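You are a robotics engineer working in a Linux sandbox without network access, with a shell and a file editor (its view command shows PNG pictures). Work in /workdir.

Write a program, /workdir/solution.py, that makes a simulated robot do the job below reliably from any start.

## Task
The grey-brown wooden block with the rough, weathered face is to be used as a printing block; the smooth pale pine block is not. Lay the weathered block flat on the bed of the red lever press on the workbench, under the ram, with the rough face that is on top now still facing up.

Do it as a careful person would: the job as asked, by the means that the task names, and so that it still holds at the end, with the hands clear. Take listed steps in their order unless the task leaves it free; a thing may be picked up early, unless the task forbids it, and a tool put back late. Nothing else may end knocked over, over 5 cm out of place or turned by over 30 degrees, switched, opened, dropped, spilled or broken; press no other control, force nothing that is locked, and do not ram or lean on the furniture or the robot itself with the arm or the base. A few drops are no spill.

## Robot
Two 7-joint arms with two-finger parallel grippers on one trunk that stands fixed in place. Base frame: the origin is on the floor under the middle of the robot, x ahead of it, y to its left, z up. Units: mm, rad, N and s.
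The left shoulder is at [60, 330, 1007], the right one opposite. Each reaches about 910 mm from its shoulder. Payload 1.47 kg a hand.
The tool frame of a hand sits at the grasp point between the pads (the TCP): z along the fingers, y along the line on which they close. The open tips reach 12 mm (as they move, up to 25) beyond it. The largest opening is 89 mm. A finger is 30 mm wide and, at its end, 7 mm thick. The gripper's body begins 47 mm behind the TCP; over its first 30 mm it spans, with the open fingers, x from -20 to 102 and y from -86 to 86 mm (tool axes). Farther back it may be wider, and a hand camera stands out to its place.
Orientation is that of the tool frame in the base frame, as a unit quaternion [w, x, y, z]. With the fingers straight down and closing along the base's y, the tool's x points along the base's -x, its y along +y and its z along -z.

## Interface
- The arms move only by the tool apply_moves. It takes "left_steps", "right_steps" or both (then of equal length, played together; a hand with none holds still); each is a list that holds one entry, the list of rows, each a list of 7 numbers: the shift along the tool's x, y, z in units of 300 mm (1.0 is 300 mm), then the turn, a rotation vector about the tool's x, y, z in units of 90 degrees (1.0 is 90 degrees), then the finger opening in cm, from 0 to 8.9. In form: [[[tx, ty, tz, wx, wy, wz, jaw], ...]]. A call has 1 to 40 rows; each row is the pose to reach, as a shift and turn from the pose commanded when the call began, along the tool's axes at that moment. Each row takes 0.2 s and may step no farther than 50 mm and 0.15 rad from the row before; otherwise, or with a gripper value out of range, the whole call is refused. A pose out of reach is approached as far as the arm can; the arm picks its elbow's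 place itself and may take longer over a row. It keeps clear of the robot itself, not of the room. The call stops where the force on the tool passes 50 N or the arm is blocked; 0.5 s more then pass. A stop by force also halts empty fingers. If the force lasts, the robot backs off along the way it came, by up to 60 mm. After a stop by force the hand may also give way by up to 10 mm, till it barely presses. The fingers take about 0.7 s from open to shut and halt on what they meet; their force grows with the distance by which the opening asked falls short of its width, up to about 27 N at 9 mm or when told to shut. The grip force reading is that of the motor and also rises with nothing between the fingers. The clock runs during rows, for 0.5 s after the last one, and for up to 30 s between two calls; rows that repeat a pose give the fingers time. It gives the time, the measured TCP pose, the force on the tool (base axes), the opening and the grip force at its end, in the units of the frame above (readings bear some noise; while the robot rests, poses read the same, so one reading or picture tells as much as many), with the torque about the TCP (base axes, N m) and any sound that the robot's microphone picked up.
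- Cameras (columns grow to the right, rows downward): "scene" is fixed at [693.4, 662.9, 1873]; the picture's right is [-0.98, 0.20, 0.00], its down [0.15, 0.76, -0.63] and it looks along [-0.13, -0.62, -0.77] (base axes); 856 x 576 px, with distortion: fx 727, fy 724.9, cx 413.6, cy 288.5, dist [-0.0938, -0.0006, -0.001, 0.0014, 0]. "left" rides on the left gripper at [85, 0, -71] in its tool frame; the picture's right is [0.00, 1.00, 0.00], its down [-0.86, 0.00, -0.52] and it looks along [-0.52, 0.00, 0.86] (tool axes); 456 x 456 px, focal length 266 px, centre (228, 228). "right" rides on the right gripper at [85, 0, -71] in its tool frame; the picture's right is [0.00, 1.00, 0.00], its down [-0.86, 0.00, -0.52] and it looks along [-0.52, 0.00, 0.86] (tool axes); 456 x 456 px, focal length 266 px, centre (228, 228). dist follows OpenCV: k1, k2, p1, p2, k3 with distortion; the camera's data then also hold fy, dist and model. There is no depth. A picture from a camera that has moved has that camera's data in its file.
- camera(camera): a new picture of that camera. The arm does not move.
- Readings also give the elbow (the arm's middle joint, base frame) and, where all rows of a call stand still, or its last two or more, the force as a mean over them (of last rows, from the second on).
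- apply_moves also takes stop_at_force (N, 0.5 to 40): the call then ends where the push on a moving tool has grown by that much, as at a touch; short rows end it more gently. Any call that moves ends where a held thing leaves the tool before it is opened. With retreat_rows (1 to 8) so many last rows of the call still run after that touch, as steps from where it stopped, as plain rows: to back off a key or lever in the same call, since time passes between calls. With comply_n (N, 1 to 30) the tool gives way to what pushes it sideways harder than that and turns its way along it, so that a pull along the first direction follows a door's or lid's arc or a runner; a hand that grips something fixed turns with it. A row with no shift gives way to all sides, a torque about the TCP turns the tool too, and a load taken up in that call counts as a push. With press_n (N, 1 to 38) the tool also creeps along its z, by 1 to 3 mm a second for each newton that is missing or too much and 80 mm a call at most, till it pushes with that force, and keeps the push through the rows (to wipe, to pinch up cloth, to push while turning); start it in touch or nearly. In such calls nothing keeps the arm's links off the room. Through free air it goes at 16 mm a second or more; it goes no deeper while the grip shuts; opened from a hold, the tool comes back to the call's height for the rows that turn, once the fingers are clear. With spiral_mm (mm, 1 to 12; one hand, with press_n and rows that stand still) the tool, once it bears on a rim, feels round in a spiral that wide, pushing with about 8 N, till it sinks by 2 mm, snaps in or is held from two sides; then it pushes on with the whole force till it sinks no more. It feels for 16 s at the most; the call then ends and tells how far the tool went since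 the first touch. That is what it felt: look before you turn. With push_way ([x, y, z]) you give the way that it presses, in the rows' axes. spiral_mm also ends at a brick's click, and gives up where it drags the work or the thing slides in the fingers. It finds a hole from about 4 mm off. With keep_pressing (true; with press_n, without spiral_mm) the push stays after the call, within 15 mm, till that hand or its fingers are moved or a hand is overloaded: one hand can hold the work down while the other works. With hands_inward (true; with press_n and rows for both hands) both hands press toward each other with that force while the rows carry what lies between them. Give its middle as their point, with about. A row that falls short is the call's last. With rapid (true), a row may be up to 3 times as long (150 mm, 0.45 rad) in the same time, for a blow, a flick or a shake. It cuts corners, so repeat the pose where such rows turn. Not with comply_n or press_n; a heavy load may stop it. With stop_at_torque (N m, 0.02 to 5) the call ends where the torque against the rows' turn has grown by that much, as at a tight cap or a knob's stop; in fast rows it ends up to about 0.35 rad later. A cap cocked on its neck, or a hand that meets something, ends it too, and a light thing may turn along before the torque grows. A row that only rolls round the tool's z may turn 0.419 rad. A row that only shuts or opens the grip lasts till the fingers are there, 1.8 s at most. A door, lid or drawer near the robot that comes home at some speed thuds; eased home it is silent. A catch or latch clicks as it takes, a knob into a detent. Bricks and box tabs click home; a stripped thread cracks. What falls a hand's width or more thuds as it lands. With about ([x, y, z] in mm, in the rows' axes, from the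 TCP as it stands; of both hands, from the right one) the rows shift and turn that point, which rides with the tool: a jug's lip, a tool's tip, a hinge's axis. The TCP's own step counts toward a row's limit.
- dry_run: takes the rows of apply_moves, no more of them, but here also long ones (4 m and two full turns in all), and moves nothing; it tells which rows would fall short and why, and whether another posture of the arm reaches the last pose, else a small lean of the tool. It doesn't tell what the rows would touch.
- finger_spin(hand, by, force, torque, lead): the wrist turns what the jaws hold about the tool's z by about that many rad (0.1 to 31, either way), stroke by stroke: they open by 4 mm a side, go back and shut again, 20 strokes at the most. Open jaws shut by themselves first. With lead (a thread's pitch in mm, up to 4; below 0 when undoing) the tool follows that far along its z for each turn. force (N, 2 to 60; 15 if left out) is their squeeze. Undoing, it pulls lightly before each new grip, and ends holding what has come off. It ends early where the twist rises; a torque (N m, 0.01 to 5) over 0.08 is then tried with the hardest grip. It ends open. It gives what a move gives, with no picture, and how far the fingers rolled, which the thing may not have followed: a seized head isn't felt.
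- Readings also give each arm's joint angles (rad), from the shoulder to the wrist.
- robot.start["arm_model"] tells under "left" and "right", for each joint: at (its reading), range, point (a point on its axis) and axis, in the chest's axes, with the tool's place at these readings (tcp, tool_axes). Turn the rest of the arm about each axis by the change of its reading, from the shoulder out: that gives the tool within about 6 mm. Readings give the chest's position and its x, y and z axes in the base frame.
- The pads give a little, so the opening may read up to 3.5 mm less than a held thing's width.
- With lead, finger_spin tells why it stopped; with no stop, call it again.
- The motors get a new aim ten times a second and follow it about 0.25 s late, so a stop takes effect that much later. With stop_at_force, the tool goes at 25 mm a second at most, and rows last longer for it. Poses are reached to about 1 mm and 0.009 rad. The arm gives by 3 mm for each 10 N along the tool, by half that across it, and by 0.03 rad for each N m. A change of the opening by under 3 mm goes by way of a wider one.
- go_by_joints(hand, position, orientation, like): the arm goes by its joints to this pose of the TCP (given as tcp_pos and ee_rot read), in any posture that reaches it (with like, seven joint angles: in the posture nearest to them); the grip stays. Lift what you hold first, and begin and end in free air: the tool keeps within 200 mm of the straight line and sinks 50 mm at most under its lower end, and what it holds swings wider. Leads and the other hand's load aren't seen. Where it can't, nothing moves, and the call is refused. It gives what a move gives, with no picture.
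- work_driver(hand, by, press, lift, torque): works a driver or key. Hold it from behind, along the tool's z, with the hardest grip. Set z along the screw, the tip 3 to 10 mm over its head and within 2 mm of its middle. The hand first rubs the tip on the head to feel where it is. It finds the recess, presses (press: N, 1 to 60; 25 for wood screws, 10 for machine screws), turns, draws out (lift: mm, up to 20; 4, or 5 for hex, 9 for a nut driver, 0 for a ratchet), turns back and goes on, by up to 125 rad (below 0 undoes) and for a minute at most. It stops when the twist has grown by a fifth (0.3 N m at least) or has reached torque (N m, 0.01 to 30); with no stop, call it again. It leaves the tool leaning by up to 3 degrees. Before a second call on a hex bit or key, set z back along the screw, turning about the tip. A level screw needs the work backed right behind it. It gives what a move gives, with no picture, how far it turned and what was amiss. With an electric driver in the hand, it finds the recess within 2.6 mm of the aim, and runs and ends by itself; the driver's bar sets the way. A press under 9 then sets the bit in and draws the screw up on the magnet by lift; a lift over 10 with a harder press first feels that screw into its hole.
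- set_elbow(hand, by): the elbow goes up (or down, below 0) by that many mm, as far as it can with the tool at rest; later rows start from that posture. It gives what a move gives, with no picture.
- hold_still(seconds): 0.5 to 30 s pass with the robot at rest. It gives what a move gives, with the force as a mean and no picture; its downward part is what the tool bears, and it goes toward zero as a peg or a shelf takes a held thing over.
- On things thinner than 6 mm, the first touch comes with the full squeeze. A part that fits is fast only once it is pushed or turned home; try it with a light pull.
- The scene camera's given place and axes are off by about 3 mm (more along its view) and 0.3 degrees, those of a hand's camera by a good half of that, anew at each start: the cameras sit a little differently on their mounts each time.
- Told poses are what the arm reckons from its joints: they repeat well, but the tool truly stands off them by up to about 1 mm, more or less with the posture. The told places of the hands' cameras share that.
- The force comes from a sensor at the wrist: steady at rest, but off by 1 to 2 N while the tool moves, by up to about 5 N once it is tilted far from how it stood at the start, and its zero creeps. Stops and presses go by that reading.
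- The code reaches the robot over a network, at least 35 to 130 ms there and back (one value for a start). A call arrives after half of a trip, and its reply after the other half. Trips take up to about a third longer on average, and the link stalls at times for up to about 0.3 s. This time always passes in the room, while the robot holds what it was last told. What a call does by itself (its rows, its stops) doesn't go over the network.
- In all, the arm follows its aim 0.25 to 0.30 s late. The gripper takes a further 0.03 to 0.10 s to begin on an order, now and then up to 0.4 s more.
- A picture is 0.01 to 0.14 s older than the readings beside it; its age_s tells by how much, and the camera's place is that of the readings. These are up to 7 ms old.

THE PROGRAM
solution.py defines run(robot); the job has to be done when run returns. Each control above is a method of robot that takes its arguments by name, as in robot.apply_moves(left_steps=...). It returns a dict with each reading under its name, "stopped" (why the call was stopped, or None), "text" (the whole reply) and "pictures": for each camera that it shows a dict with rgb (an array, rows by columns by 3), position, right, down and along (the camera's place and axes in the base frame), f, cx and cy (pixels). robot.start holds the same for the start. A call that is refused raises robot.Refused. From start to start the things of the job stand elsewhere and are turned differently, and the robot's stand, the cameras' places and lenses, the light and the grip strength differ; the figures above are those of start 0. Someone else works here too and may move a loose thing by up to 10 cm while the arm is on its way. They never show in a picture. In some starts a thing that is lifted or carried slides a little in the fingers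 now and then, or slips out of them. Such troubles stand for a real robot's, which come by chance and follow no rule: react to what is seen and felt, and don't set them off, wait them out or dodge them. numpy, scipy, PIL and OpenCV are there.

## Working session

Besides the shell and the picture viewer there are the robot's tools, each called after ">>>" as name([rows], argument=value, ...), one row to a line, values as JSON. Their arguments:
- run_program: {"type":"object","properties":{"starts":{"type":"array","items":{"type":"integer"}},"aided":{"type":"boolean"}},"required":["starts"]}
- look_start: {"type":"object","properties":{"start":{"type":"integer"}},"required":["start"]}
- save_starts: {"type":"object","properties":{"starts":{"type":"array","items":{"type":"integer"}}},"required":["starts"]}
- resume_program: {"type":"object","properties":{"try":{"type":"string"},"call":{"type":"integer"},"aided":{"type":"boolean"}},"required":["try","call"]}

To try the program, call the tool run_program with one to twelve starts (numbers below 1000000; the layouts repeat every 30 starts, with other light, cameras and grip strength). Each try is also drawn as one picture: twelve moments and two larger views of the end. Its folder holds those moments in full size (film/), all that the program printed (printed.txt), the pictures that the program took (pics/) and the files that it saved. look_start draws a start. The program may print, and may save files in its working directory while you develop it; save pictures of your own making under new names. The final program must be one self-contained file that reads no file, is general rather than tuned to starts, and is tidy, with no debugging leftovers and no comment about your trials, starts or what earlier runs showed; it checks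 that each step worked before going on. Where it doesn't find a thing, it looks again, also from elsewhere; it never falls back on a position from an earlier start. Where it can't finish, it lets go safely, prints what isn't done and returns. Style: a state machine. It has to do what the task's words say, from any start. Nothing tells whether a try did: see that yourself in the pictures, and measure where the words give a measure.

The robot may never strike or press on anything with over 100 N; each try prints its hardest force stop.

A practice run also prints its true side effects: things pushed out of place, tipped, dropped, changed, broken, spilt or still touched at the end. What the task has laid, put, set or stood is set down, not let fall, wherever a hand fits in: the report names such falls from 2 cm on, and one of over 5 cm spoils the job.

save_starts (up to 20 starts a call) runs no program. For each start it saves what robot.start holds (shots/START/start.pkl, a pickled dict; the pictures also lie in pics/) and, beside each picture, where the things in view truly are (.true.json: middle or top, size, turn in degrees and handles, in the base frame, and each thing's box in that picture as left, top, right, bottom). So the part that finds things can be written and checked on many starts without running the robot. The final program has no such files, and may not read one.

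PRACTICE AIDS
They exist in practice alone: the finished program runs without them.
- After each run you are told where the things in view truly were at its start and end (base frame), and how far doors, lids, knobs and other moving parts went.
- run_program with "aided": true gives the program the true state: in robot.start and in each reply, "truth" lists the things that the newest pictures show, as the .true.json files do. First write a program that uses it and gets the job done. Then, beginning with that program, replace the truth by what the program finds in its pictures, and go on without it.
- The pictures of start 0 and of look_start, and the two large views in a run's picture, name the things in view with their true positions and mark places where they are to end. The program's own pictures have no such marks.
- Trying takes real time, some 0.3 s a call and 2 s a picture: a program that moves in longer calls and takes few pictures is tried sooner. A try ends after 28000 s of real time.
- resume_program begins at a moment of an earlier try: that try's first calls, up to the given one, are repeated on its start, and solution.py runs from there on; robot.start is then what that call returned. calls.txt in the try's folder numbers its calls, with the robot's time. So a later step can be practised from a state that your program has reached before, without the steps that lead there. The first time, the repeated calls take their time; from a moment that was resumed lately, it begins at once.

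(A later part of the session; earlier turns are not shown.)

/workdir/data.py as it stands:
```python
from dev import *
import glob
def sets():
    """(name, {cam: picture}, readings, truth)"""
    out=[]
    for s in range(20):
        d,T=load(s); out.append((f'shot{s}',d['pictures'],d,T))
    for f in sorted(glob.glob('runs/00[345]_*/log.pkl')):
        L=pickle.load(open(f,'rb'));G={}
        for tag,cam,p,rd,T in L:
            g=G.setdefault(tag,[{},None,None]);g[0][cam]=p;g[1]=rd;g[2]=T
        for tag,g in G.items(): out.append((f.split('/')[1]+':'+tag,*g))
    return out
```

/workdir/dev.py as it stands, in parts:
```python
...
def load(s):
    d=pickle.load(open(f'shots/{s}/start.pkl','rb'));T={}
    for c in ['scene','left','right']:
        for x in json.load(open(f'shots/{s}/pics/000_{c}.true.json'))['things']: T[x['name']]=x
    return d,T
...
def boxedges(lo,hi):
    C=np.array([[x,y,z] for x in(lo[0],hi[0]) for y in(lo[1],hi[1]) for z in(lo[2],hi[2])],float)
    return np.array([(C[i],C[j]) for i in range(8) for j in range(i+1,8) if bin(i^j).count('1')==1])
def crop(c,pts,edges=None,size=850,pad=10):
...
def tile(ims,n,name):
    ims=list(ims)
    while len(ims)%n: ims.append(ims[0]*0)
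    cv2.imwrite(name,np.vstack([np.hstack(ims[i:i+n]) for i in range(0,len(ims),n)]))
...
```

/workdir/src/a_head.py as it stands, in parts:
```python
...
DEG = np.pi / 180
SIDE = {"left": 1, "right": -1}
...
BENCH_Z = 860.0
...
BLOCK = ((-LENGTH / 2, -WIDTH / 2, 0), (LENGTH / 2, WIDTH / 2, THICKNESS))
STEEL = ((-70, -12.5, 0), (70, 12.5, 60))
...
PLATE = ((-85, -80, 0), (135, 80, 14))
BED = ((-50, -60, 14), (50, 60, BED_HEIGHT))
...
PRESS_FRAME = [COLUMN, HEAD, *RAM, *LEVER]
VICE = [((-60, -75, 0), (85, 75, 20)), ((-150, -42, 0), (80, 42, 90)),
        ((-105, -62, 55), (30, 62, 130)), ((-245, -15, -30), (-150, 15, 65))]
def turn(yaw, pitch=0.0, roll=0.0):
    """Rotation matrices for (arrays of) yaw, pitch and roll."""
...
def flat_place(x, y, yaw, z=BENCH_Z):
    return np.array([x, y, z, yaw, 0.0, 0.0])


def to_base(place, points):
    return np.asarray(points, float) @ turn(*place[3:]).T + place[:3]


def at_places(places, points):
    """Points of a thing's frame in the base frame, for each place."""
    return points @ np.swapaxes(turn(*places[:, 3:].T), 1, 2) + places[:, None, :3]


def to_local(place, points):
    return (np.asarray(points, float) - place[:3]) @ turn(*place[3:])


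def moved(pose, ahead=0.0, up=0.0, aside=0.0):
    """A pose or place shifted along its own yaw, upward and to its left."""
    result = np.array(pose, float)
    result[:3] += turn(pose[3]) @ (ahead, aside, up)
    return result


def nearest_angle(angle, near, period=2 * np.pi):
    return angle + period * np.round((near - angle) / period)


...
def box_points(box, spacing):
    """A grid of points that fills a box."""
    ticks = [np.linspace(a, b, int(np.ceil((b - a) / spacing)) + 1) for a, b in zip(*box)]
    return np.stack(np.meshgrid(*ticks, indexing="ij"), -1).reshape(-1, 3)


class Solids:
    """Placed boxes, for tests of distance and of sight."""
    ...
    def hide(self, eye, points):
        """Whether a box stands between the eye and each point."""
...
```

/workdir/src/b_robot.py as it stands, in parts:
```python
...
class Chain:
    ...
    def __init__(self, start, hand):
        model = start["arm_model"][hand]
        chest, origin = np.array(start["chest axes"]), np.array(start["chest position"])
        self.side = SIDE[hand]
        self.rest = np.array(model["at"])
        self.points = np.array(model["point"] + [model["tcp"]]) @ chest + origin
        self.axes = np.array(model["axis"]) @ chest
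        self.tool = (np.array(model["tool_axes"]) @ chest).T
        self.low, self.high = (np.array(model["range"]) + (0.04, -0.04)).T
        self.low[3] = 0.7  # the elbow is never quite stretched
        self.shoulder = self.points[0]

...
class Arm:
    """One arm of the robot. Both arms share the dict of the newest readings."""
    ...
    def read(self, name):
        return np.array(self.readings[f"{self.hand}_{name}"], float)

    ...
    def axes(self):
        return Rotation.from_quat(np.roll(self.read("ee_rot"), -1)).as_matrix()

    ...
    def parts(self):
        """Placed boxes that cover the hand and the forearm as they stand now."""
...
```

View /workdir/pics/a.png

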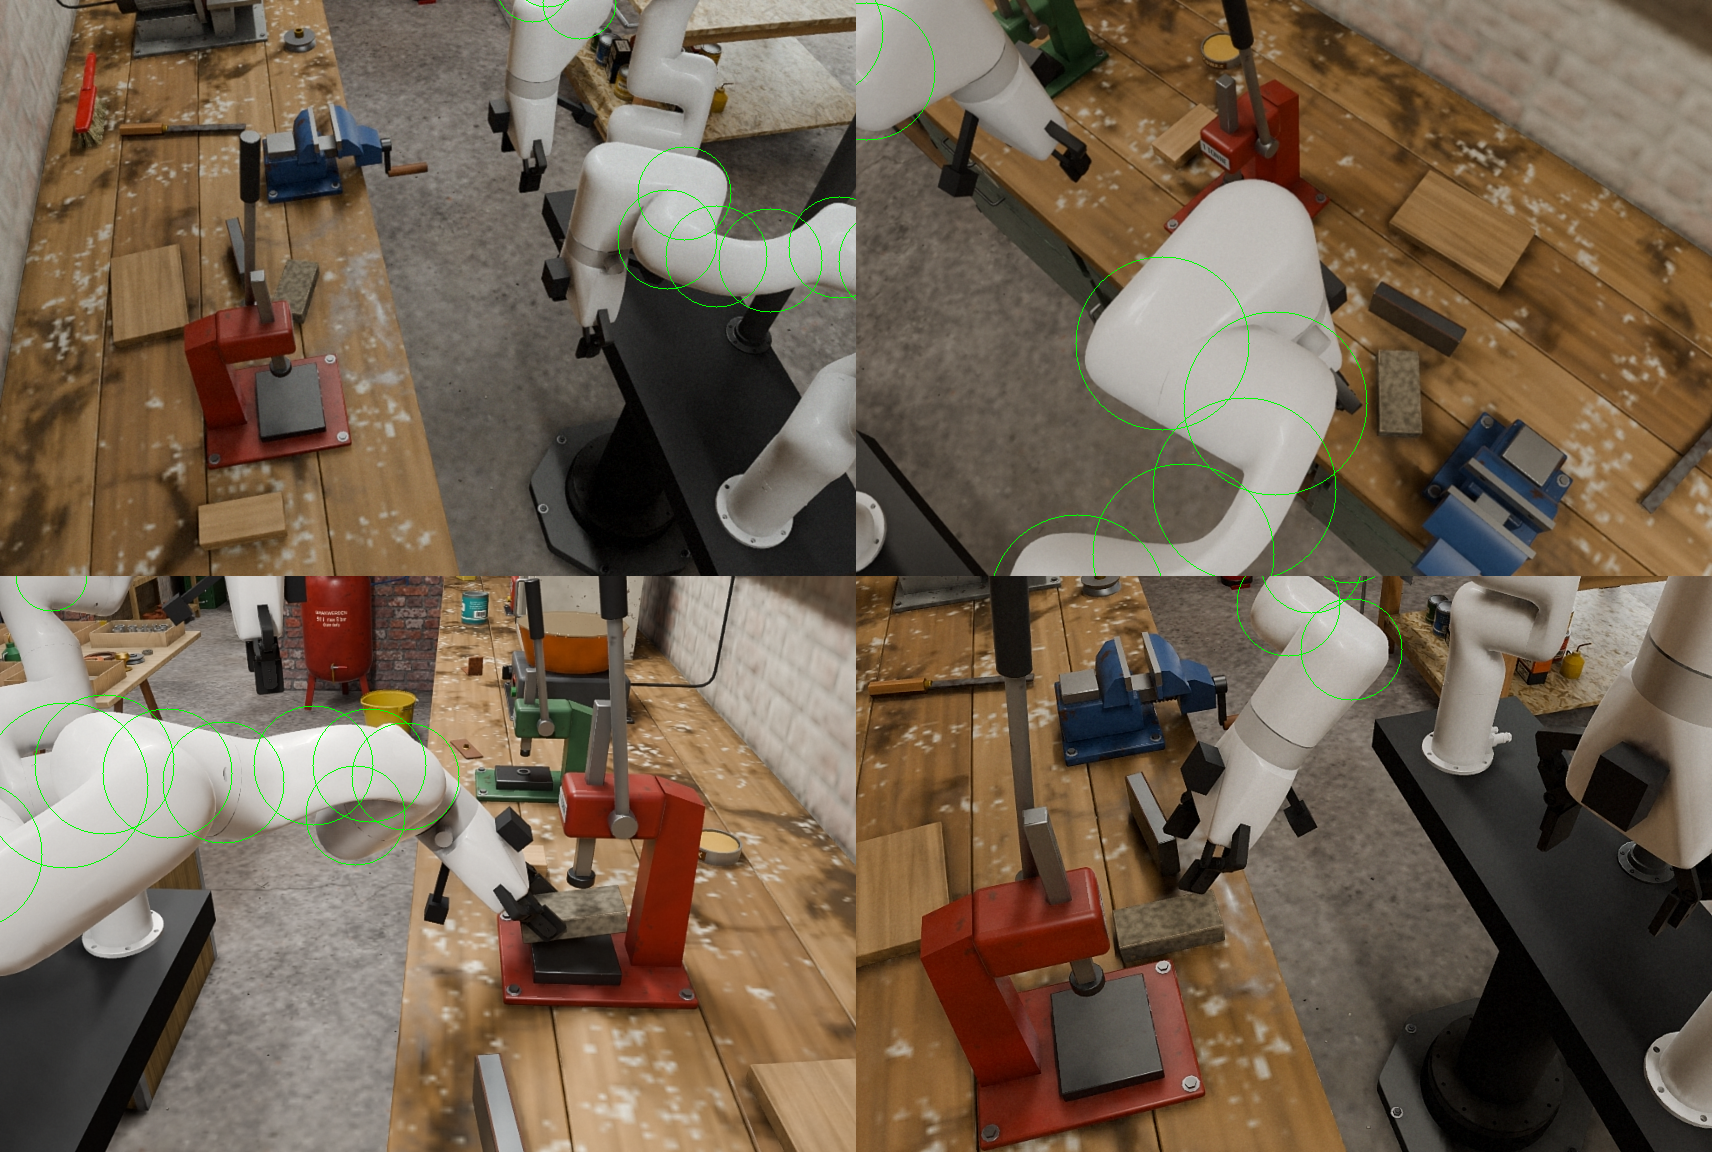

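```bash
cd /workdir && cat > src/c_vision.py <<'EOF'
# ---------------------------------------------------------------------------------------------
# Vision
# ---------------------------------------------------------------------------------------------
# A "tone" is (lightness, red over green, green over blue), all on a log scale.
TONE = np.float32([[0, 1, 0], [1, -1, 0], [0, 1, -1]])
EDGE_WEIGHTS = np.float32([1.0, 3.0, 2.5])
CELL = 4.0  # mm, of maps of the bench

# Loose things: their box, and the middle and spread of their tone against that of the bench.
Look = namedtuple("Look", "box tone spread")
WEATHERED_LOOK = Look(BLOCK, (0.05, -0.15, -0.19), (0.28, 0.055, 0.09))
PINE_LOOK = Look(BLOCK, (0.35, -0.09, -0.16), (0.12, 0.045, 0.08))
STEEL_LOOK = Look(STEEL, (-0.45, -0.21, -0.34), (0.45, 0.06, 0.08))

# How far a fit searches: along, across and up in the thing's frame, then yaw, pitch and roll.
FLAT = np.array([6, 6, 0, 4 * DEG, 0, 0])
LEANING = np.array([7, 6, 5, 4 * DEG, 5 * DEG, 5 * DEG])
IN_HAND = np.array([5, 0.7, 3, 0, 4 * DEG, 0])

Fit = namedtuple("Fit", "place support")


class View:
    """A picture with its camera, and the parts of the robot that may stand in it."""

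    def __init__(self, picture, arms):
        self.picture = picture
        self.eye = np.array(picture["position"], float)
        self.axes = np.array([picture[name] for name in ("right", "down", "along")], float)
        self.robot_parts = [part for arm in arms for part in arm.parts()]
        self.blurred = {}

    def pixels(self, points):
        picture, local = self.picture, (points - self.eye) @ self.axes.T
        ray = local[..., :2] / np.maximum(local[..., 2:], 1.0)
        if picture.get("dist") is not None:
            square = np.minimum((ray ** 2).sum(-1, keepdims=True), 1.0)
            ray = ray * (1 + picture["dist"][0] * square + picture["dist"][1] * square ** 2)
        focal = (picture["f"], picture.get("fy", picture["f"]))
        return ray * focal + (picture["cx"] - 0.5, picture["cy"] - 0.5)

    def sees(self, points, blockers=()):
        pixels, size = self.pixels(points), np.array(self.picture["rgb"].shape[1::-1])
        framed = ((pixels > 2) & (pixels < size - 3)).all(-1)
        framed &= (points - self.eye) @ self.axes[2] > 10
        if framed.any():
            framed[framed] = ~Solids([*self.robot_parts, *blockers]).hide(self.eye, points[framed])
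        return framed

    def tones(self, pixels, blur=0.7):
        level = max(-1, round(2 * np.log2(blur)))
        if level not in self.blurred:
            soft = cv2.GaussianBlur(np.sqrt(np.float32(self.picture["rgb"]) + 8), (0, 0),
                                    2 ** (level / 2))
            self.blurred[level] = 2 * np.log(soft) @ TONE.T
        table = np.float32(pixels).reshape(len(pixels), -1, 2)
        tones = cv2.remap(self.blurred[level], table, None, cv2.INTER_LINEAR,
                          borderMode=cv2.BORDER_REPLICATE)
        return tones.reshape(pixels.shape[:-1] + (3,))

    def tones_at(self, points, blur=0.7):
        return self.tones(self.pixels(points), blur)


@functools.cache
def edge_pieces(boxes):
    """The boxes' edges cut into short pieces: four points on each, and its two faces' normals."""
    pieces, normals = [], []
    for box, axis, ends in itertools.product(boxes, range(3), itertools.product((0, 1), (0, 1))):
        low, high = box[0][axis], box[1][axis]
        count = max(1, round((high - low) / 28))
        points, faces = np.zeros((4 * count, 3)), np.zeros((2, 3))
        points[:, axis] = np.linspace(low + 3, high - 3, 4 * count)
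        for face, other, end in zip(faces, ((axis + 1) % 3, (axis + 2) % 3), ends):
            points[:, other], face[other] = box[end][other], 2 * end - 1
        pieces += list(points.reshape(count, 4, 3))
        normals += [faces] * count
    return np.array(pieces), np.array(normals)


class Outline:
    """Those pieces of a thing's edges that a view should show if the thing is near a place."""

    def __init__(self, view, boxes, place, blockers):
        pieces, normals = edge_pieces(boxes)
        points = to_base(place, pieces)
        sight = to_local(place, view.eye) - pieces.mean(1)
        distance = np.linalg.norm(sight, axis=1)
        run = view.pixels(points[:, -1]) - view.pixels(points[:, 0])
        length = np.linalg.norm(run, axis=1)
        own = [(place, box + np.outer((1, -1), (2, 2, 2))) for box in boxes]
        shown = ((np.einsum("nfa,na->nf", normals, sight).max(1) > 0.08 * distance)
                 & (length > 3) & view.sees(points, [*blockers, *own]).all(1))
        self.view, self.pieces = view, pieces[shown]
        self.across = run[shown, ::-1] * (1, -1) / length[shown, None]
        self.weights = np.sqrt(length[shown])
        self.scale = view.picture["f"] / np.median(distance)  # pixels a mm

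    def contrast(self, places, width, offset=0.0):
        """The step in tone across each piece, for each place; width and offset are in pixels."""
        pixels = self.view.pixels(at_places(places, self.pieces.reshape(-1, 3)))
        pixels = pixels.reshape(len(places), -1, 4, 2)
        a, b = (self.view.tones(pixels + side * self.across[:, None], 0.7 * width)
                for side in (offset - width, offset + width))
        return np.linalg.norm((a - b).mean(2) * EDGE_WEIGHTS, axis=-1)

    def score(self, places, reach):
        contrast = self.contrast(places, max(1.0, reach * self.scale))
        return np.log1p(contrast / 0.12) @ self.weights

    def confirmed(self, place):
        """The weight of the pieces that lie on a clear edge of the picture."""
        width = max(1.0, 0.8 * self.scale)
        on, off = ([self.contrast(place[None], width, step * width)[0] for step in offsets]
                   for offsets in ((-1, 0, 1), (-3, 3)))
        return ((np.max(on, 0) > 0.09) & (np.max(on, 0) > 1.2 * np.max(off, 0))) @ self.weights


def fit(views, boxes, place, spread, blockers=()):
    """Move a thing's edges onto those in the pictures. The support is the share confirmed."""
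    random, count = np.random.default_rng(0), 50 * np.count_nonzero(spread)
    frame = np.eye(6)
    frame[:3, :3] = turn(place[3]).T
    cloud = place + random.normal(size=(count, 6)) * spread @ frame
    for reach in (5.0, 2.5, 1.2, 0.6):
        outlines = [Outline(view, tuple(boxes), place, blockers) for view in views]
        outlines = [outline for outline in outlines if len(outline.pieces)]
        if sum(len(outline.pieces) for outline in outlines) < 4:
            return Fit(place, 0.0)
        for _ in range(3):
            scores = sum(outline.score(cloud, reach) for outline in outlines)
            best = cloud[np.argsort(-scores)[:count // 8]]
            place = best.mean(0)
            mix = random.normal(size=(count, len(best))) / np.sqrt(len(best))
            jitter = random.normal(size=(count, 6)) * spread * reach / 15
            cloud = place + mix @ (best - place) + jitter @ frame
    return Fit(place, sum(outline.confirmed(place) for outline in outlines)
               / sum(outline.weights.sum() for outline in outlines))


def plane(xs, ys, z):
    return np.stack(np.broadcast_arrays(xs[:, None], ys, z), -1)


def find_painted(views, boxes, is_paint):
    """The place on the bench where these boxes, facing the robot, cover the most paint."""
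    origins = plane(np.arange(450, 1050, 12.0), np.arange(-800, 800, 12.0), BENCH_Z).reshape(-1, 3)
    points = origins[:, None] + np.vstack([box_points(box, 45) for box in boxes])
    painted, seen = 0, 0.3 * points.shape[1]
    for view in views:
        shown = view.sees(points)
        painted += (shown * is_paint(view.tones_at(points, 2.0))).sum(1)
        seen += shown.sum(1)
    best = np.argmax(painted / seen)
    return Fit(flat_place(*origins[best, :2], 0.0), painted[best] / seen[best])


def find_press(views):
    """The rough place of the red press, or None."""
    red_parts = [((-68, -45, 14), (-68, 45, 14)), ((-45, -70, 14), (100, -70, 14)),
                 ((-45, 70, 14), (100, 70, 14)), ((92, -14, 40), (92, 14, 220)),
                 ((0, -14, 215), (55, 14, 215))]
    found = find_painted(views, red_parts, lambda tone: np.clip((tone[..., 1] - 0.45) / 0.4, 0, 1))
    return found


def find_vice(views):
    blue_parts = [((-40, -55, 12), (65, 55, 12)), ((-90, -25, 60), (20, 25, 100))]
    found = find_painted(views, blue_parts, lambda tone: np.clip(-tone[..., 1:].sum(-1) / 0.5, 0, 1))
    return found
EOF
cat > vt.py <<'EOF'
import os,re,sys,time
os.environ['OMP_NUM_THREADS']=os.environ['OPENBLAS_NUM_THREADS']='1'
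from data import *
exec(''.join(open('src/'+f).read() for f in ['a_head.py','b_robot.py','c_vision.py']))
np.set_printoptions(precision=1,suppress=True,linewidth=200)
class Fake: start=load(0)[0]
def views(P,rd):
    A=[Arm(Fake(),h,rd) for h in SIDE]
    return {c:View(P[c],A) for c in P},A
def tplace(t): return flat_place(*t['centre'][:2],t['yaw']*DEG,t['centre'][2]-t['size'][2]/2)
def err(p,t):
    c=to_base(p,(0,0,t['size'][2]/2))-t['centre']
    return np.r_[c,(nearest_angle(p[3],t['yaw']*DEG,np.pi))/DEG-t['yaw'],np.degrees(np.arccos(turn(*p[3:])[2,2]))-t['tilt']]
EOF
cat > v1.py <<'EOF'
from vt import *
rng=np.random.default_rng(1)
for name,P,rd,T in sets():
    if not(name.startswith('shot') or 'survey' in name): continue
    V,A=views(P,rd);X,Y,_=T['arbor press bed']['top']
    t=time.time();f=find_press(V.values());g=find_vice(V.values())
    print(name,f.place[:2]-(X,Y),round(f.support,2),g.place[:2]-(X-100,Y-550),round(g.support,2),round(time.time()-t,1),end=' ')
    if 'survey' in name:
        H=[V['left'],V['right']];t=time.time()
        f=fit(H,[PLATE,BED],f.place,FLAT,[(f.place,b) for b in PRESS_FRAME]);print(f.place[:2]-(X,Y),round(f.place[3]/DEG,1),round(f.support,2),round(time.time()-t,2))
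        for n,b in (('weathered block',BLOCK),('steel block',STEEL),('pine offcut',BLOCK)):
            if n in T:
                g=fit(H,[b],tplace(T[n])+rng.normal(size=6)*FLAT*.7,FLAT,[(f.place,b) for b in PRESS_FRAME]);print('   ',n[:5],err(g.place,T[n]),round(g.support,2),end='')
    print()
EOF
python v1.py
```

```text
shot0 [4. 2.] 0.68 [-4. 24.] 0.62 0.8 
shot1 [-6.  2.] 0.64 [34. 36.] 0.6 0.4 
shot2 [-18.  12.] 0.6 [-2. 46.] 0.56 0.4 
shot3 [ 2. -4.] 0.73 [-42.   6.] 0.63 0.6 
shot4 [ 6. -2.] 0.65 [10. 20.] 0.63 0.5 
shot5 [-6.  2.] 0.64 [-14.  12.] 0.58 0.6 
shot6 [-6.  0.] 0.74 [10. 10.] 0.59 0.5 
shot7 [4. 2.] 0.6 [-16.  12.] 0.56 0.8 
shot8 [6. 0.] 0.68 [-38.  10.] 0.48 0.6 
shot9 [2. 0.] 0.69 [-6. 10.] 0.54 0.6 
shot10 [-6. -2.] 0.62 [-14.   8.] 0.53 0.7 
shot11 [2. 0.] 0.69 [-30. -14.] 0.37 0.6 
shot12 [6. 0.] 0.55 [-50.  22.] 0.55 0.5 
shot13 [-6.  0.] 0.6 [-14.  -2.] 0.58 0.6 
shot14 [-6.  0.] 0.71 [-14.  46.] 0.52 0.8 
shot15 [4. 0.] 0.63 [ 32. -86.] 0.32 0.5 
shot16 [-6. -2.] 0.65 [-14.   8.] 0.53 0.5 
shot17 [ 6. -2.] 0.67 [-14.   8.] 0.63 0.5 
shot18 [4. 0.] 0.66 [-16.  10.] 0.66 0.7 
shot19 [4. 2.] 0.75 [ 8. 12.] 0.37 0.6 
003_start0:survey [4. 2.] 0.67 [20. 48.] 0.56 0.5 [-0.5  5.9] -0.1 0.49 0.1
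    weath [ 2.4 -2.4  0.   1.2  0. ] 0.71    steel [ 3.  -0.7  0.  -1.8  0. ] 0.8    pine  [-2.5  2.9  0.   0.4  0. ] 0.73
003_start1:survey [6. 2.] 0.65 [-2. 12.] 0.52 0.6 [-1.6 -0.3] 0.2 0.6 0.11
    weath [-1.5  2.3  0.   0.2  0. ] 0.89    steel [-0.1  3.2  0.  -0.3  0. ] 0.84    pine  [-1.9  0.9  0.   0.5  0. ] 0.81
003_start2:survey [6. 0.] 0.64 [-2. 10.] 0.59 0.5 [-1.9  2.3] 0.6 0.44 0.11
    weath [-0.7  2.2  0.   1.2  0. ] 1.0    steel [ 0.1  1.7  0.  -0.3  0. ] 0.69    pine  [-2.   0.2  0.   1.1  0. ] 0.73
003_start3:survey [ 2. -4.] 0.74 [-42.   6.] 0.6 0.6 [-1.4 -0.4] 0.1 0.45 0.1
    weath [-0.7 -2.5  0.  -0.4  0. ] 0.85    steel [-0.1 -1.7  0.   0.5  0. ] 0.91    pine  [-1.1 -0.2  0.   0.8  0. ] 0.86
003_start4:survey [ 6. -2.] 0.72 [-2. 20.] 0.64 0.8 [-0.6 -4.4] 0.8 0.5 0.11
    weath [-0.2 -0.2  0.   1.   0. ] 0.65    steel [ 1.6 -0.2  0.   0.7  0. ] 0.67    pine  [ 1.2 -2.7  0.   0.6  0. ] 0.72
003_start5:survey [-6.  2.] 0.67 [-14.  12.] 0.55 0.7 [-2.3  0.8] 0.3 0.53 0.11
    weath [-1.6 -0.2  0.   0.1  0. ] 0.9    steel [-0.8 -0.2  0.  -0.2  0. ] 0.9    pine  [-2.9 -2.7  0.  -0.4  0. ] 0.64
003_start6:survey [6. 0.] 0.73 [-2. 22.] 0.53 0.7 [-2.3  1.5] 0.3 0.61 0.11
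    weath [-0.1  1.4  0.   0.2  0. ] 1.0    steel [1.  2.1 0.  0.7 0. ] 0.65    pine  [-2.7  0.9  0.   0.3  0. ] 0.67
003_start7:survey [4. 2.] 0.64 [-4. 12.] 0.65 0.6 [ 1.2 -0.7] -0.1 0.47 0.11
    weath [-0.3  0.3  0.  -0.2  0. ] 0.97    steel [-0.3  0.6  0.   0.6  0. ] 0.74    pine  [ 1.1 -1.1  0.   0.2  0. ] 0.77
003_start8:survey [6. 0.] 0.69 [-2. 10.] 0.55 0.6 [-0.1  0.5] 0.2 0.49 0.1
    weath [ 1.2 -1.5  0.  -1.5  0. ] 0.9    steel [ 1.1 -3.2  0.  -0.1  0. ] 0.8    pine  [0.3 1.7 0.  0.1 0. ] 0.9
003_start9:survey [2. 0.] 0.73 [-6. 46.] 0.58 0.6 [ 0.7 -1.3] 0.3 0.59 0.11
    weath [ 0.2  0.6  0.  -0.2  0. ] 0.76    steel [ 1.6  0.1  0.  -0.5  0. ] 0.72    pine  [ 1.3 -2.5  0.  -0.3  0. ] 1.0
```

```bash
cd /workdir && cat > v2.py <<'EOF'
from vt import *
ims=[]
for name,P,rd,T in sets():
    if name not in('003_start0:survey','003_start4:survey'): continue
    V,A=views(P,rd);X,Y,_=T['arbor press bed']['top'];pr=flat_place(X,Y,0);vi=flat_place(X-100,Y-550,0)
    E=to_base(pr,np.vstack([boxedges(*b) for b in (PLATE,BED)]))
    for c in('left','right'):
        ims.append(crop(P[c],E.reshape(-1,3),E,size=600))
        f=fit([V[c]],[PLATE,BED],pr,FLAT,[(pr,b) for b in PRESS_FRAME]);print(name,c,f.place[:2]-(X,Y),f.place[3]/DEG,f.support)
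    E=to_base(vi,np.vstack([boxedges(*b) for b in VICE[:3]]));ims.append(crop(P['right'],E.reshape(-1,3),E,size=600))
tile(ims,3,'pics/a.png')
EOF
python v2.py
```

```text
003_start0:survey left [-0.4  5.8] -0.13593006128483145 0.6812848942135882
003_start0:survey right [ 3.3 -6.6] 0.7450847383033161 0.46983604399140083
003_start4:survey left [ 1.4 -4. ] -0.07576816957608691 0.43726008743333
003_start4:survey right [-1.3 -4.6] 1.1584223781303107 0.5509912457954961
```

View /workdir/pics/a.png

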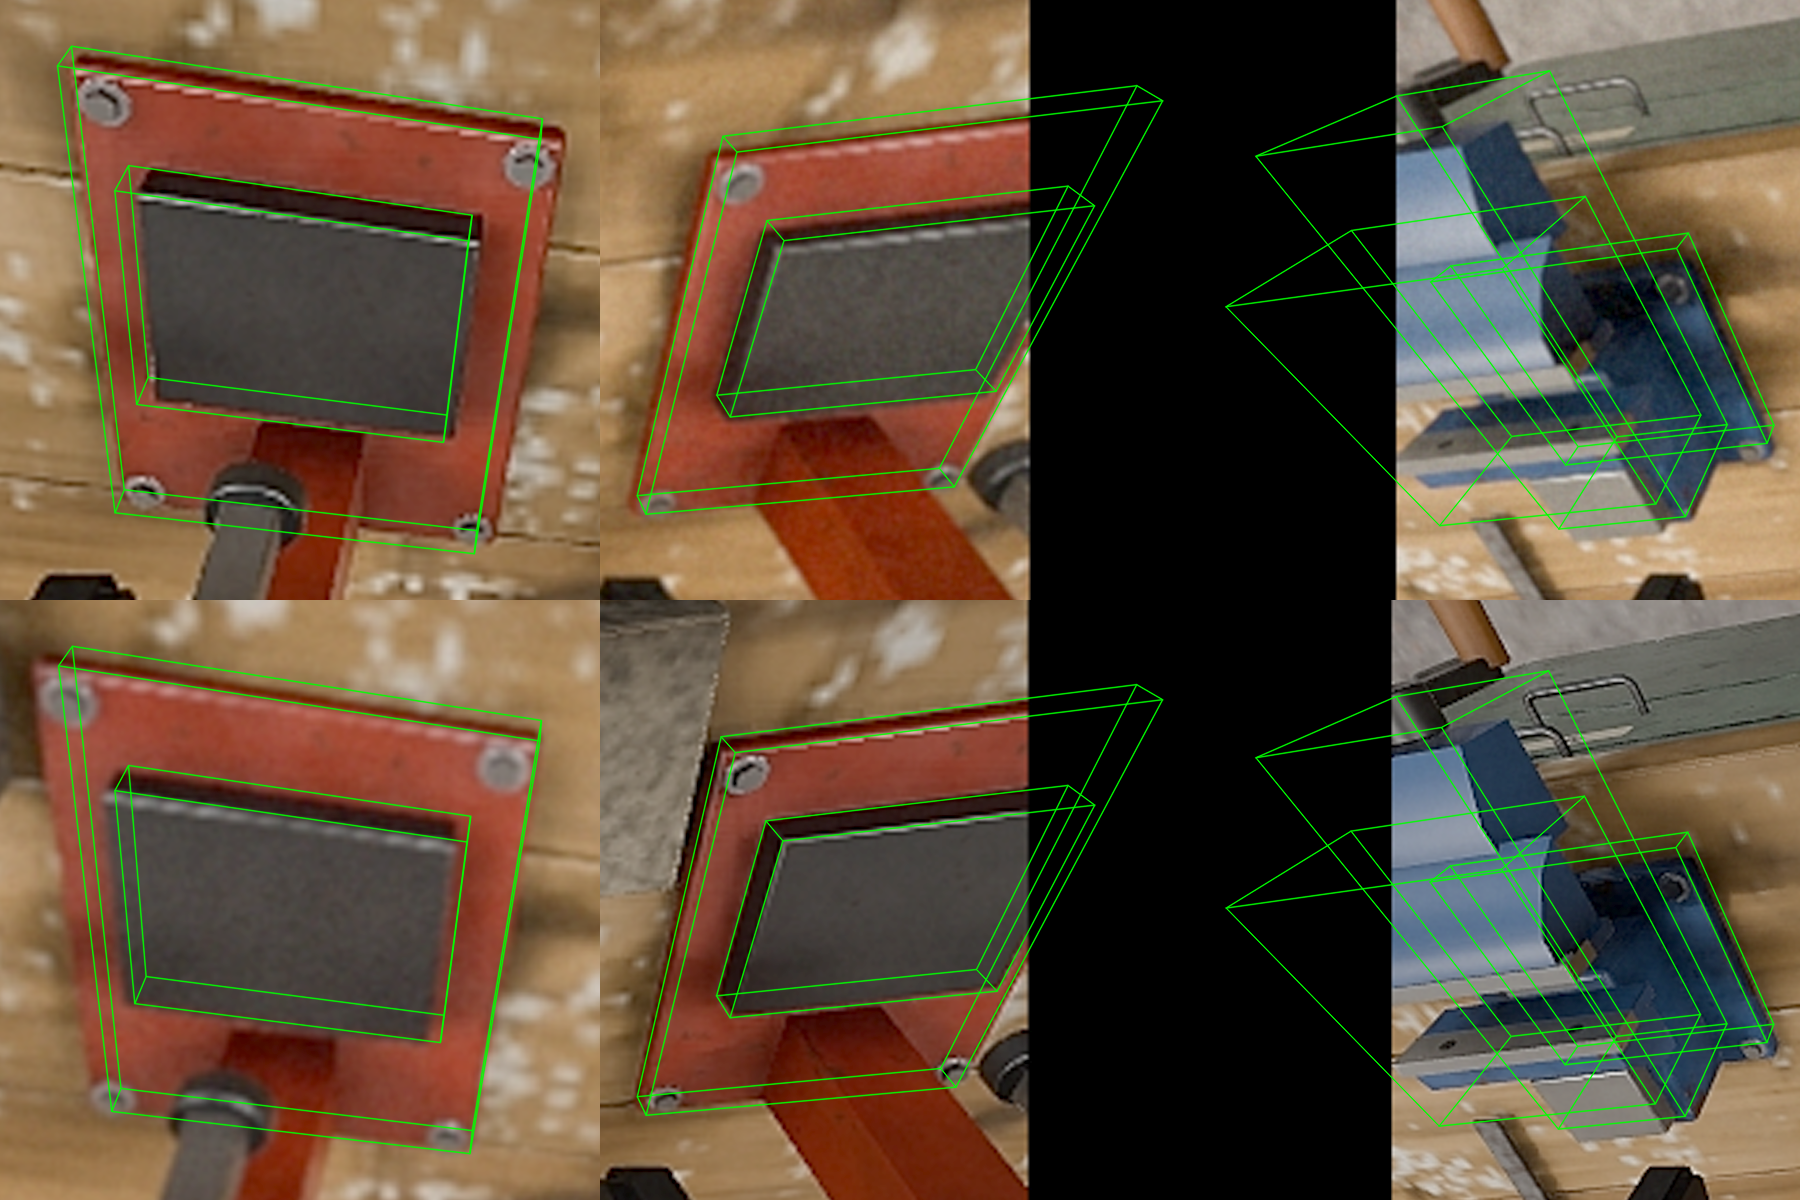

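```bash
cd /workdir && cat > v3.py <<'EOF'
from vt import *
D=[]
for name,P,rd,T in sets():
    if not(name.startswith('shot') or 'survey' in name): continue
    V,A=views(P,rd);X,Y,_=T['arbor press bed']['top']
    for c in V:
        if c=='scene' and 'shot' in name or c=='right' and 'survey' in name: D.append((V[c],flat_place(X-100,Y-550,0)))
def sc(p,r):
    b=((p[0],p[1],0),(p[2],p[3],p[4]));s=0;w=0
    for v,pl in D:
        o=Outline(v,(b,),pl,[(pl,x) for x in VICE[1:]])
        if len(o.pieces): s+=o.score(pl[None],r)[0];w+=o.weights.sum()
    return s/w
p=[-55,-75,95,75,14]
for r in(4,2.5):
  for i in range(5):
    c=[(round(sc([*p[:i],p[i]+d,*p[i+1:]],r),3),p[i]+d) for d in range(-10,11,2)];p[i]=max(c)[1]
  print(p,max(c))
EOF
python v3.py
cat > v4.py <<'EOF'
from vt import *
rng=np.random.default_rng(1)
for name,P,rd,T in sets():
    if name[:3] not in('004','005') or 'right' not in P: continue
    V,A=views(P,rd);X,Y,_=T['arbor press bed']['top'];pr=flat_place(X,Y,0);bl=[(pr,b) for b in PRESS_FRAME];t=T['weathered block']
    f=fit([V['right']],[PLATE,BED],pr,FLAT/2,bl+[(tplace(t),BLOCK)])
    g=fit([V['right']],[BLOCK],tplace(t)+rng.normal(size=6)*FLAT*.5,FLAT,bl)
    h=[fit([V['right']],[BLOCK],moved(tplace(t),*d),FLAT,bl) for d in((40,0,0),(-40,0,0),(0,0,40),(30,0,-30))]
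    print(name,'tilt',t['tilt'],'press',f.place[:2]-(X,Y),round(f.support,2),'block',err(g.place,t),round(g.support,2),[(round(x.support,2),round(np.linalg.norm(err(x.place,t)[:2]))) for x in h])
EOF
python v4.py | sed 's/np.float64//g'
```

```text
[-51, -65, 97, 75, 4] (np.float64(2.421), 4)
[-49, -55, 97, 73, 2] (np.float64(2.176), 2)
004_start4:d tilt 0 press [-0.2 -0.4] 0.71 block [-0.5 -0.2  0.  -0.2  0. ] 1.0 [((0.76), 23), ((0.54), 39), ((0.22), 66), ((0.4), 66)]
004_start4:hover tilt 0 press [2.5 0.6] 0.63 block [ 0.5 -0.1  0.  -0.   0. ] 0.92 [((0.61), 17), ((0.4), 35), ((0.4), 59), ((0.61), 17)]
004_start4:down tilt 0 press [5.3 5. ] 0.71 block [2.  3.1 0.  2.2 0. ] 0.49 [((0.38), 34), ((0.5), 3), ((0.52), 31), ((0.28), 54)]
004_start4:shut tilt 0 press [6.2 6. ] 0.7 block [ 2.5 -0.1  0.   0.7  0. ] 0.48 [((0.1), 43), ((0.31), 39), ((0.29), 29), ((0.24), 53)]
004_start4:lift tilt 0 press [ 0.3 -0. ] 0.84 block [  4.4 -15.8   0.   -3.8   0. ] 0.73 [((0.73), 31), (0.0, 44), ((0.45), 6), ((0.17), 49)]
004_start4:entry tilt 7 press [0. 0.] 0.0 block [19.8  9.3  0.  -2.9 -7. ] 0.39 [((0.69), 21), ((0.34), 99), ((0.36), 46), ((0.49), 34)]
004_start4:in tilt 23 press [3.2 1.4] 0.46 block [  3.5  -8.1   0.   -5.4 -23. ] 0.63 [((0.37), 35), ((0.15), 68), ((0.63), 69), ((0.59), 27)]
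004_start4:set tilt 22 press [3.7 1.3] 0.44 block [  3.5  -7.1   0.   -4.4 -22. ] 0.61 [((0.54), 34), ((0.61), 8), ((0.75), 71), ((0.55), 27)]
004_start4:out tilt 20 press [2.8 1.4] 0.63 block [  4.4  -0.5   0.   -0.8 -20. ] 0.64 [((0.57), 21), ((0.47), 42), ((0.55), 59), ((0.3), 48)]
005_start124:hover tilt 0 press [2.5 1.2] 0.61 block [-0.4  2.1  0.   0.3  0. ] 1.0 [((0.62), 17), ((0.46), 35), ((0.33), 57), ((0.25), 18)]
005_start124:entry tilt 0 press [4.5 6.9] 0.69 block [-0.2  0.6  0.   0.5  0. ] 1.0 [((0.86), 7), ((0.39), 43), ((0.23), 57), ((0.86), 6)]
005_start124:in tilt 0 press [0.3 1.7] 0.69 block [-7.4  5.2  0.  -0.4  0. ] 0.0 [(0.0, 40), ((0.72), 41), (0.0, 40), ((0.28), 52)]
005_start124:out tilt 0 press [-2.7  2.2] 0.5 block [-0.5  1.6  0.   0.5  0. ] 0.96 [((0.68), 37), ((0.63), 25), ((0.58), 16), ((0.37), 42)]
005_start154:hover tilt 0 press [ 0.6 -0.7] 0.66 block [-1.3  1.4  0.   0.2  0. ] 0.84 [((0.73), 18), ((0.4), 33), ((0.32), 58), ((0.73), 18)]
005_start154:entry tilt 0 press [0. 0.] 0.0 block [-1.4 -2.6  0.  -3.9  0. ] 0.6 [((0.76), 2), (0.0, 33), ((0.76), 8), ((0.6), 51)]
005_start154:in tilt 10 press [-1.7  1.6] 0.61 block [ 23.6 -20.9   0.   -2.4 -10. ] 0.5 [((0.68), 35), ((0.61), 35), ((0.46), 59), (0.0, 42)]
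005_start154:out tilt 0 press [-4.   1.2] 0.52 block [-1.3  1.   0.  -0.2  0. ] 1.0 [((0.6), 55), ((0.55), 47), ((0.46), 19), ((0.52), 58)]
005_start34:hover tilt 0 press [6.  1.2] 0.62 block [2.7 1.9 0.  0.7 0. ] 0.77 [((0.62), 15), ((0.33), 39), ((0.27), 66), ((0.62), 15)]
005_start34:entry tilt 0 press [10.8  9.2] 0.68 block [ 7.7 -3.4  0.  -0.7  0. ] 0.86 [(0.0, 40), ((0.53), 40), (0.0, 40), ((0.65), 8)]
005_start34:in tilt 0 press [2.3 0.6] 0.56 block [0.1 0.  0.  0.9 0. ] 0.0 [(0.0, 40), (0.0, 40), (0.0, 40), (0.0, 42)]
005_start34:out tilt 0 press [-0.7  2.6] 0.47 block [ 2.3 -0.7  0.   1.1  0. ] 1.0 [((0.64), 29), ((0.7), 43), ((0.52), 29), ((0.32), 37)]
005_start4:hover tilt 0 press [ 1.8 -0.2] 0.68 block [1.4 0.5 0.  0.7 0. ] 0.84 [((0.62), 16), ((0.4), 36), ((0.33), 66), ((0.28), 32)]
005_start4:entry tilt 0 press [ 2.2 -5.3] 0.65 block [ 2.1 -0.3  0.   0.7  0. ] 0.74 [((0.49), 28), ((0.7), 45), ((0.57), 3), ((0.49), 28)]
005_start4:in tilt 0 press [1.5 0.7] 0.85 block [ 0.  -3.4  0.   2.9  0. ] 0.0 [(0.0, 40), ((0.74), 65), (0.0, 40), (0.0, 42)]
005_start4:out tilt 0 press [-0.9  2.6] 0.53 block [ 2.  -1.2  0.   0.6  0. ] 0.79 [((0.77), 15), ((0.71), 23), ((0.79), 2), ((0.28), 27)]
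005_start64:hover tilt 0 press [ 1.7 -3.9] 0.63 block [-0.  -2.   0.   0.4  0. ] 0.84 [((0.62), 17), ((0.46), 35), ((0.26), 62), ((0.23), 63)]
005_start64:entry tilt 6 press [-2.7 -5.4] 0.36 block [-5.  -0.1  0.   0.2 -6. ] 0.4 [((0.44), 45), ((0.46), 36), ((0.5), 61), ((0.5), 46)]
005_start64:in tilt 6 press [-1.7 -4.7] 0.33 block [-4.6 -0.1  0.   0.1 -6. ] 0.4 [((0.54), 44), ((0.62), 33), ((0.5), 61), ((0.36), 46)]
005_start64:out tilt 6 press [-1.6 -2.6] 0.52 block [ 7.6 -6.4  0.   0.6 -6. ] 0.51 [((0.53), 25), ((0.35), 23), ((0.57), 11), ((0.39), 15)]
005_start94:hover tilt 0 press [ 3.8 -3.3] 0.71 block [ 1.9 -1.9  0.   0.4  0. ] 0.84 [((0.62), 16), ((0.4), 37), ((0.26), 62), ((0.48), 68)]
005_start94:entry tilt 0 press [9.7 5.6] 0.72 block [10.8 -7.4  0.   1.1  0. ] 0.72 [((0.74), 19), ((0.8), 14), ((0.43), 64), ((0.5), 51)]
005_start94:in tilt 0 press [ 1.7 -2.7] 0.87 block [-2.3  0.3  0.   0.3  0. ] 0.0 [(0.0, 40), (0.0, 21), (0.0, 40), ((0.8), 25)]
005_start94:out tilt 0 press [ 1.1 -0.9] 0.55 block [ 3.9 -4.2  0.   0.3  0. ] 0.9 [((0.86), 24), ((0.79), 11), ((0.41), 28), ((0.38), 59)]
```

```bash
cd /workdir && cat > v5.py <<'EOF'
from vt import *
ims=[]
for name,P,rd,T in sets():
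    if name not in('003_start0:survey','003_start2:survey','003_start4:survey','003_start7:survey','004_start4:d','004_start4:down','005_start154:out','005_start4:entry','005_start34:hover','005_start154:entry'): continue
    V,A=views(P,rd);X,Y,_=T['arbor press bed']['top'];pr=flat_place(X,Y,0);v=V['right']
    pts=plane(X+np.arange(-190,200,12.),Y+np.arange(-450,400,12.),BENCH_Z);ref=np.median(v.tones_at(pts)[v.sees(pts)],0)
    v.tones(np.zeros((1,2)),1.0);t=v.blurred[0]-ref
    L=[np.exp(-.5*(((t-l.tone)/l.spread)**2).sum(-1)) for l in(STEEL_LOOK,WEATHERED_LOOK,PINE_LOOK)]
    ims+=[P['right']['rgb'][:330,:,::-1],np.uint8(255*np.stack(L,-1))[:330]]
tile(ims,4,'pics/a.png')
EOF
python v5.py
```

```text
(no output)
```

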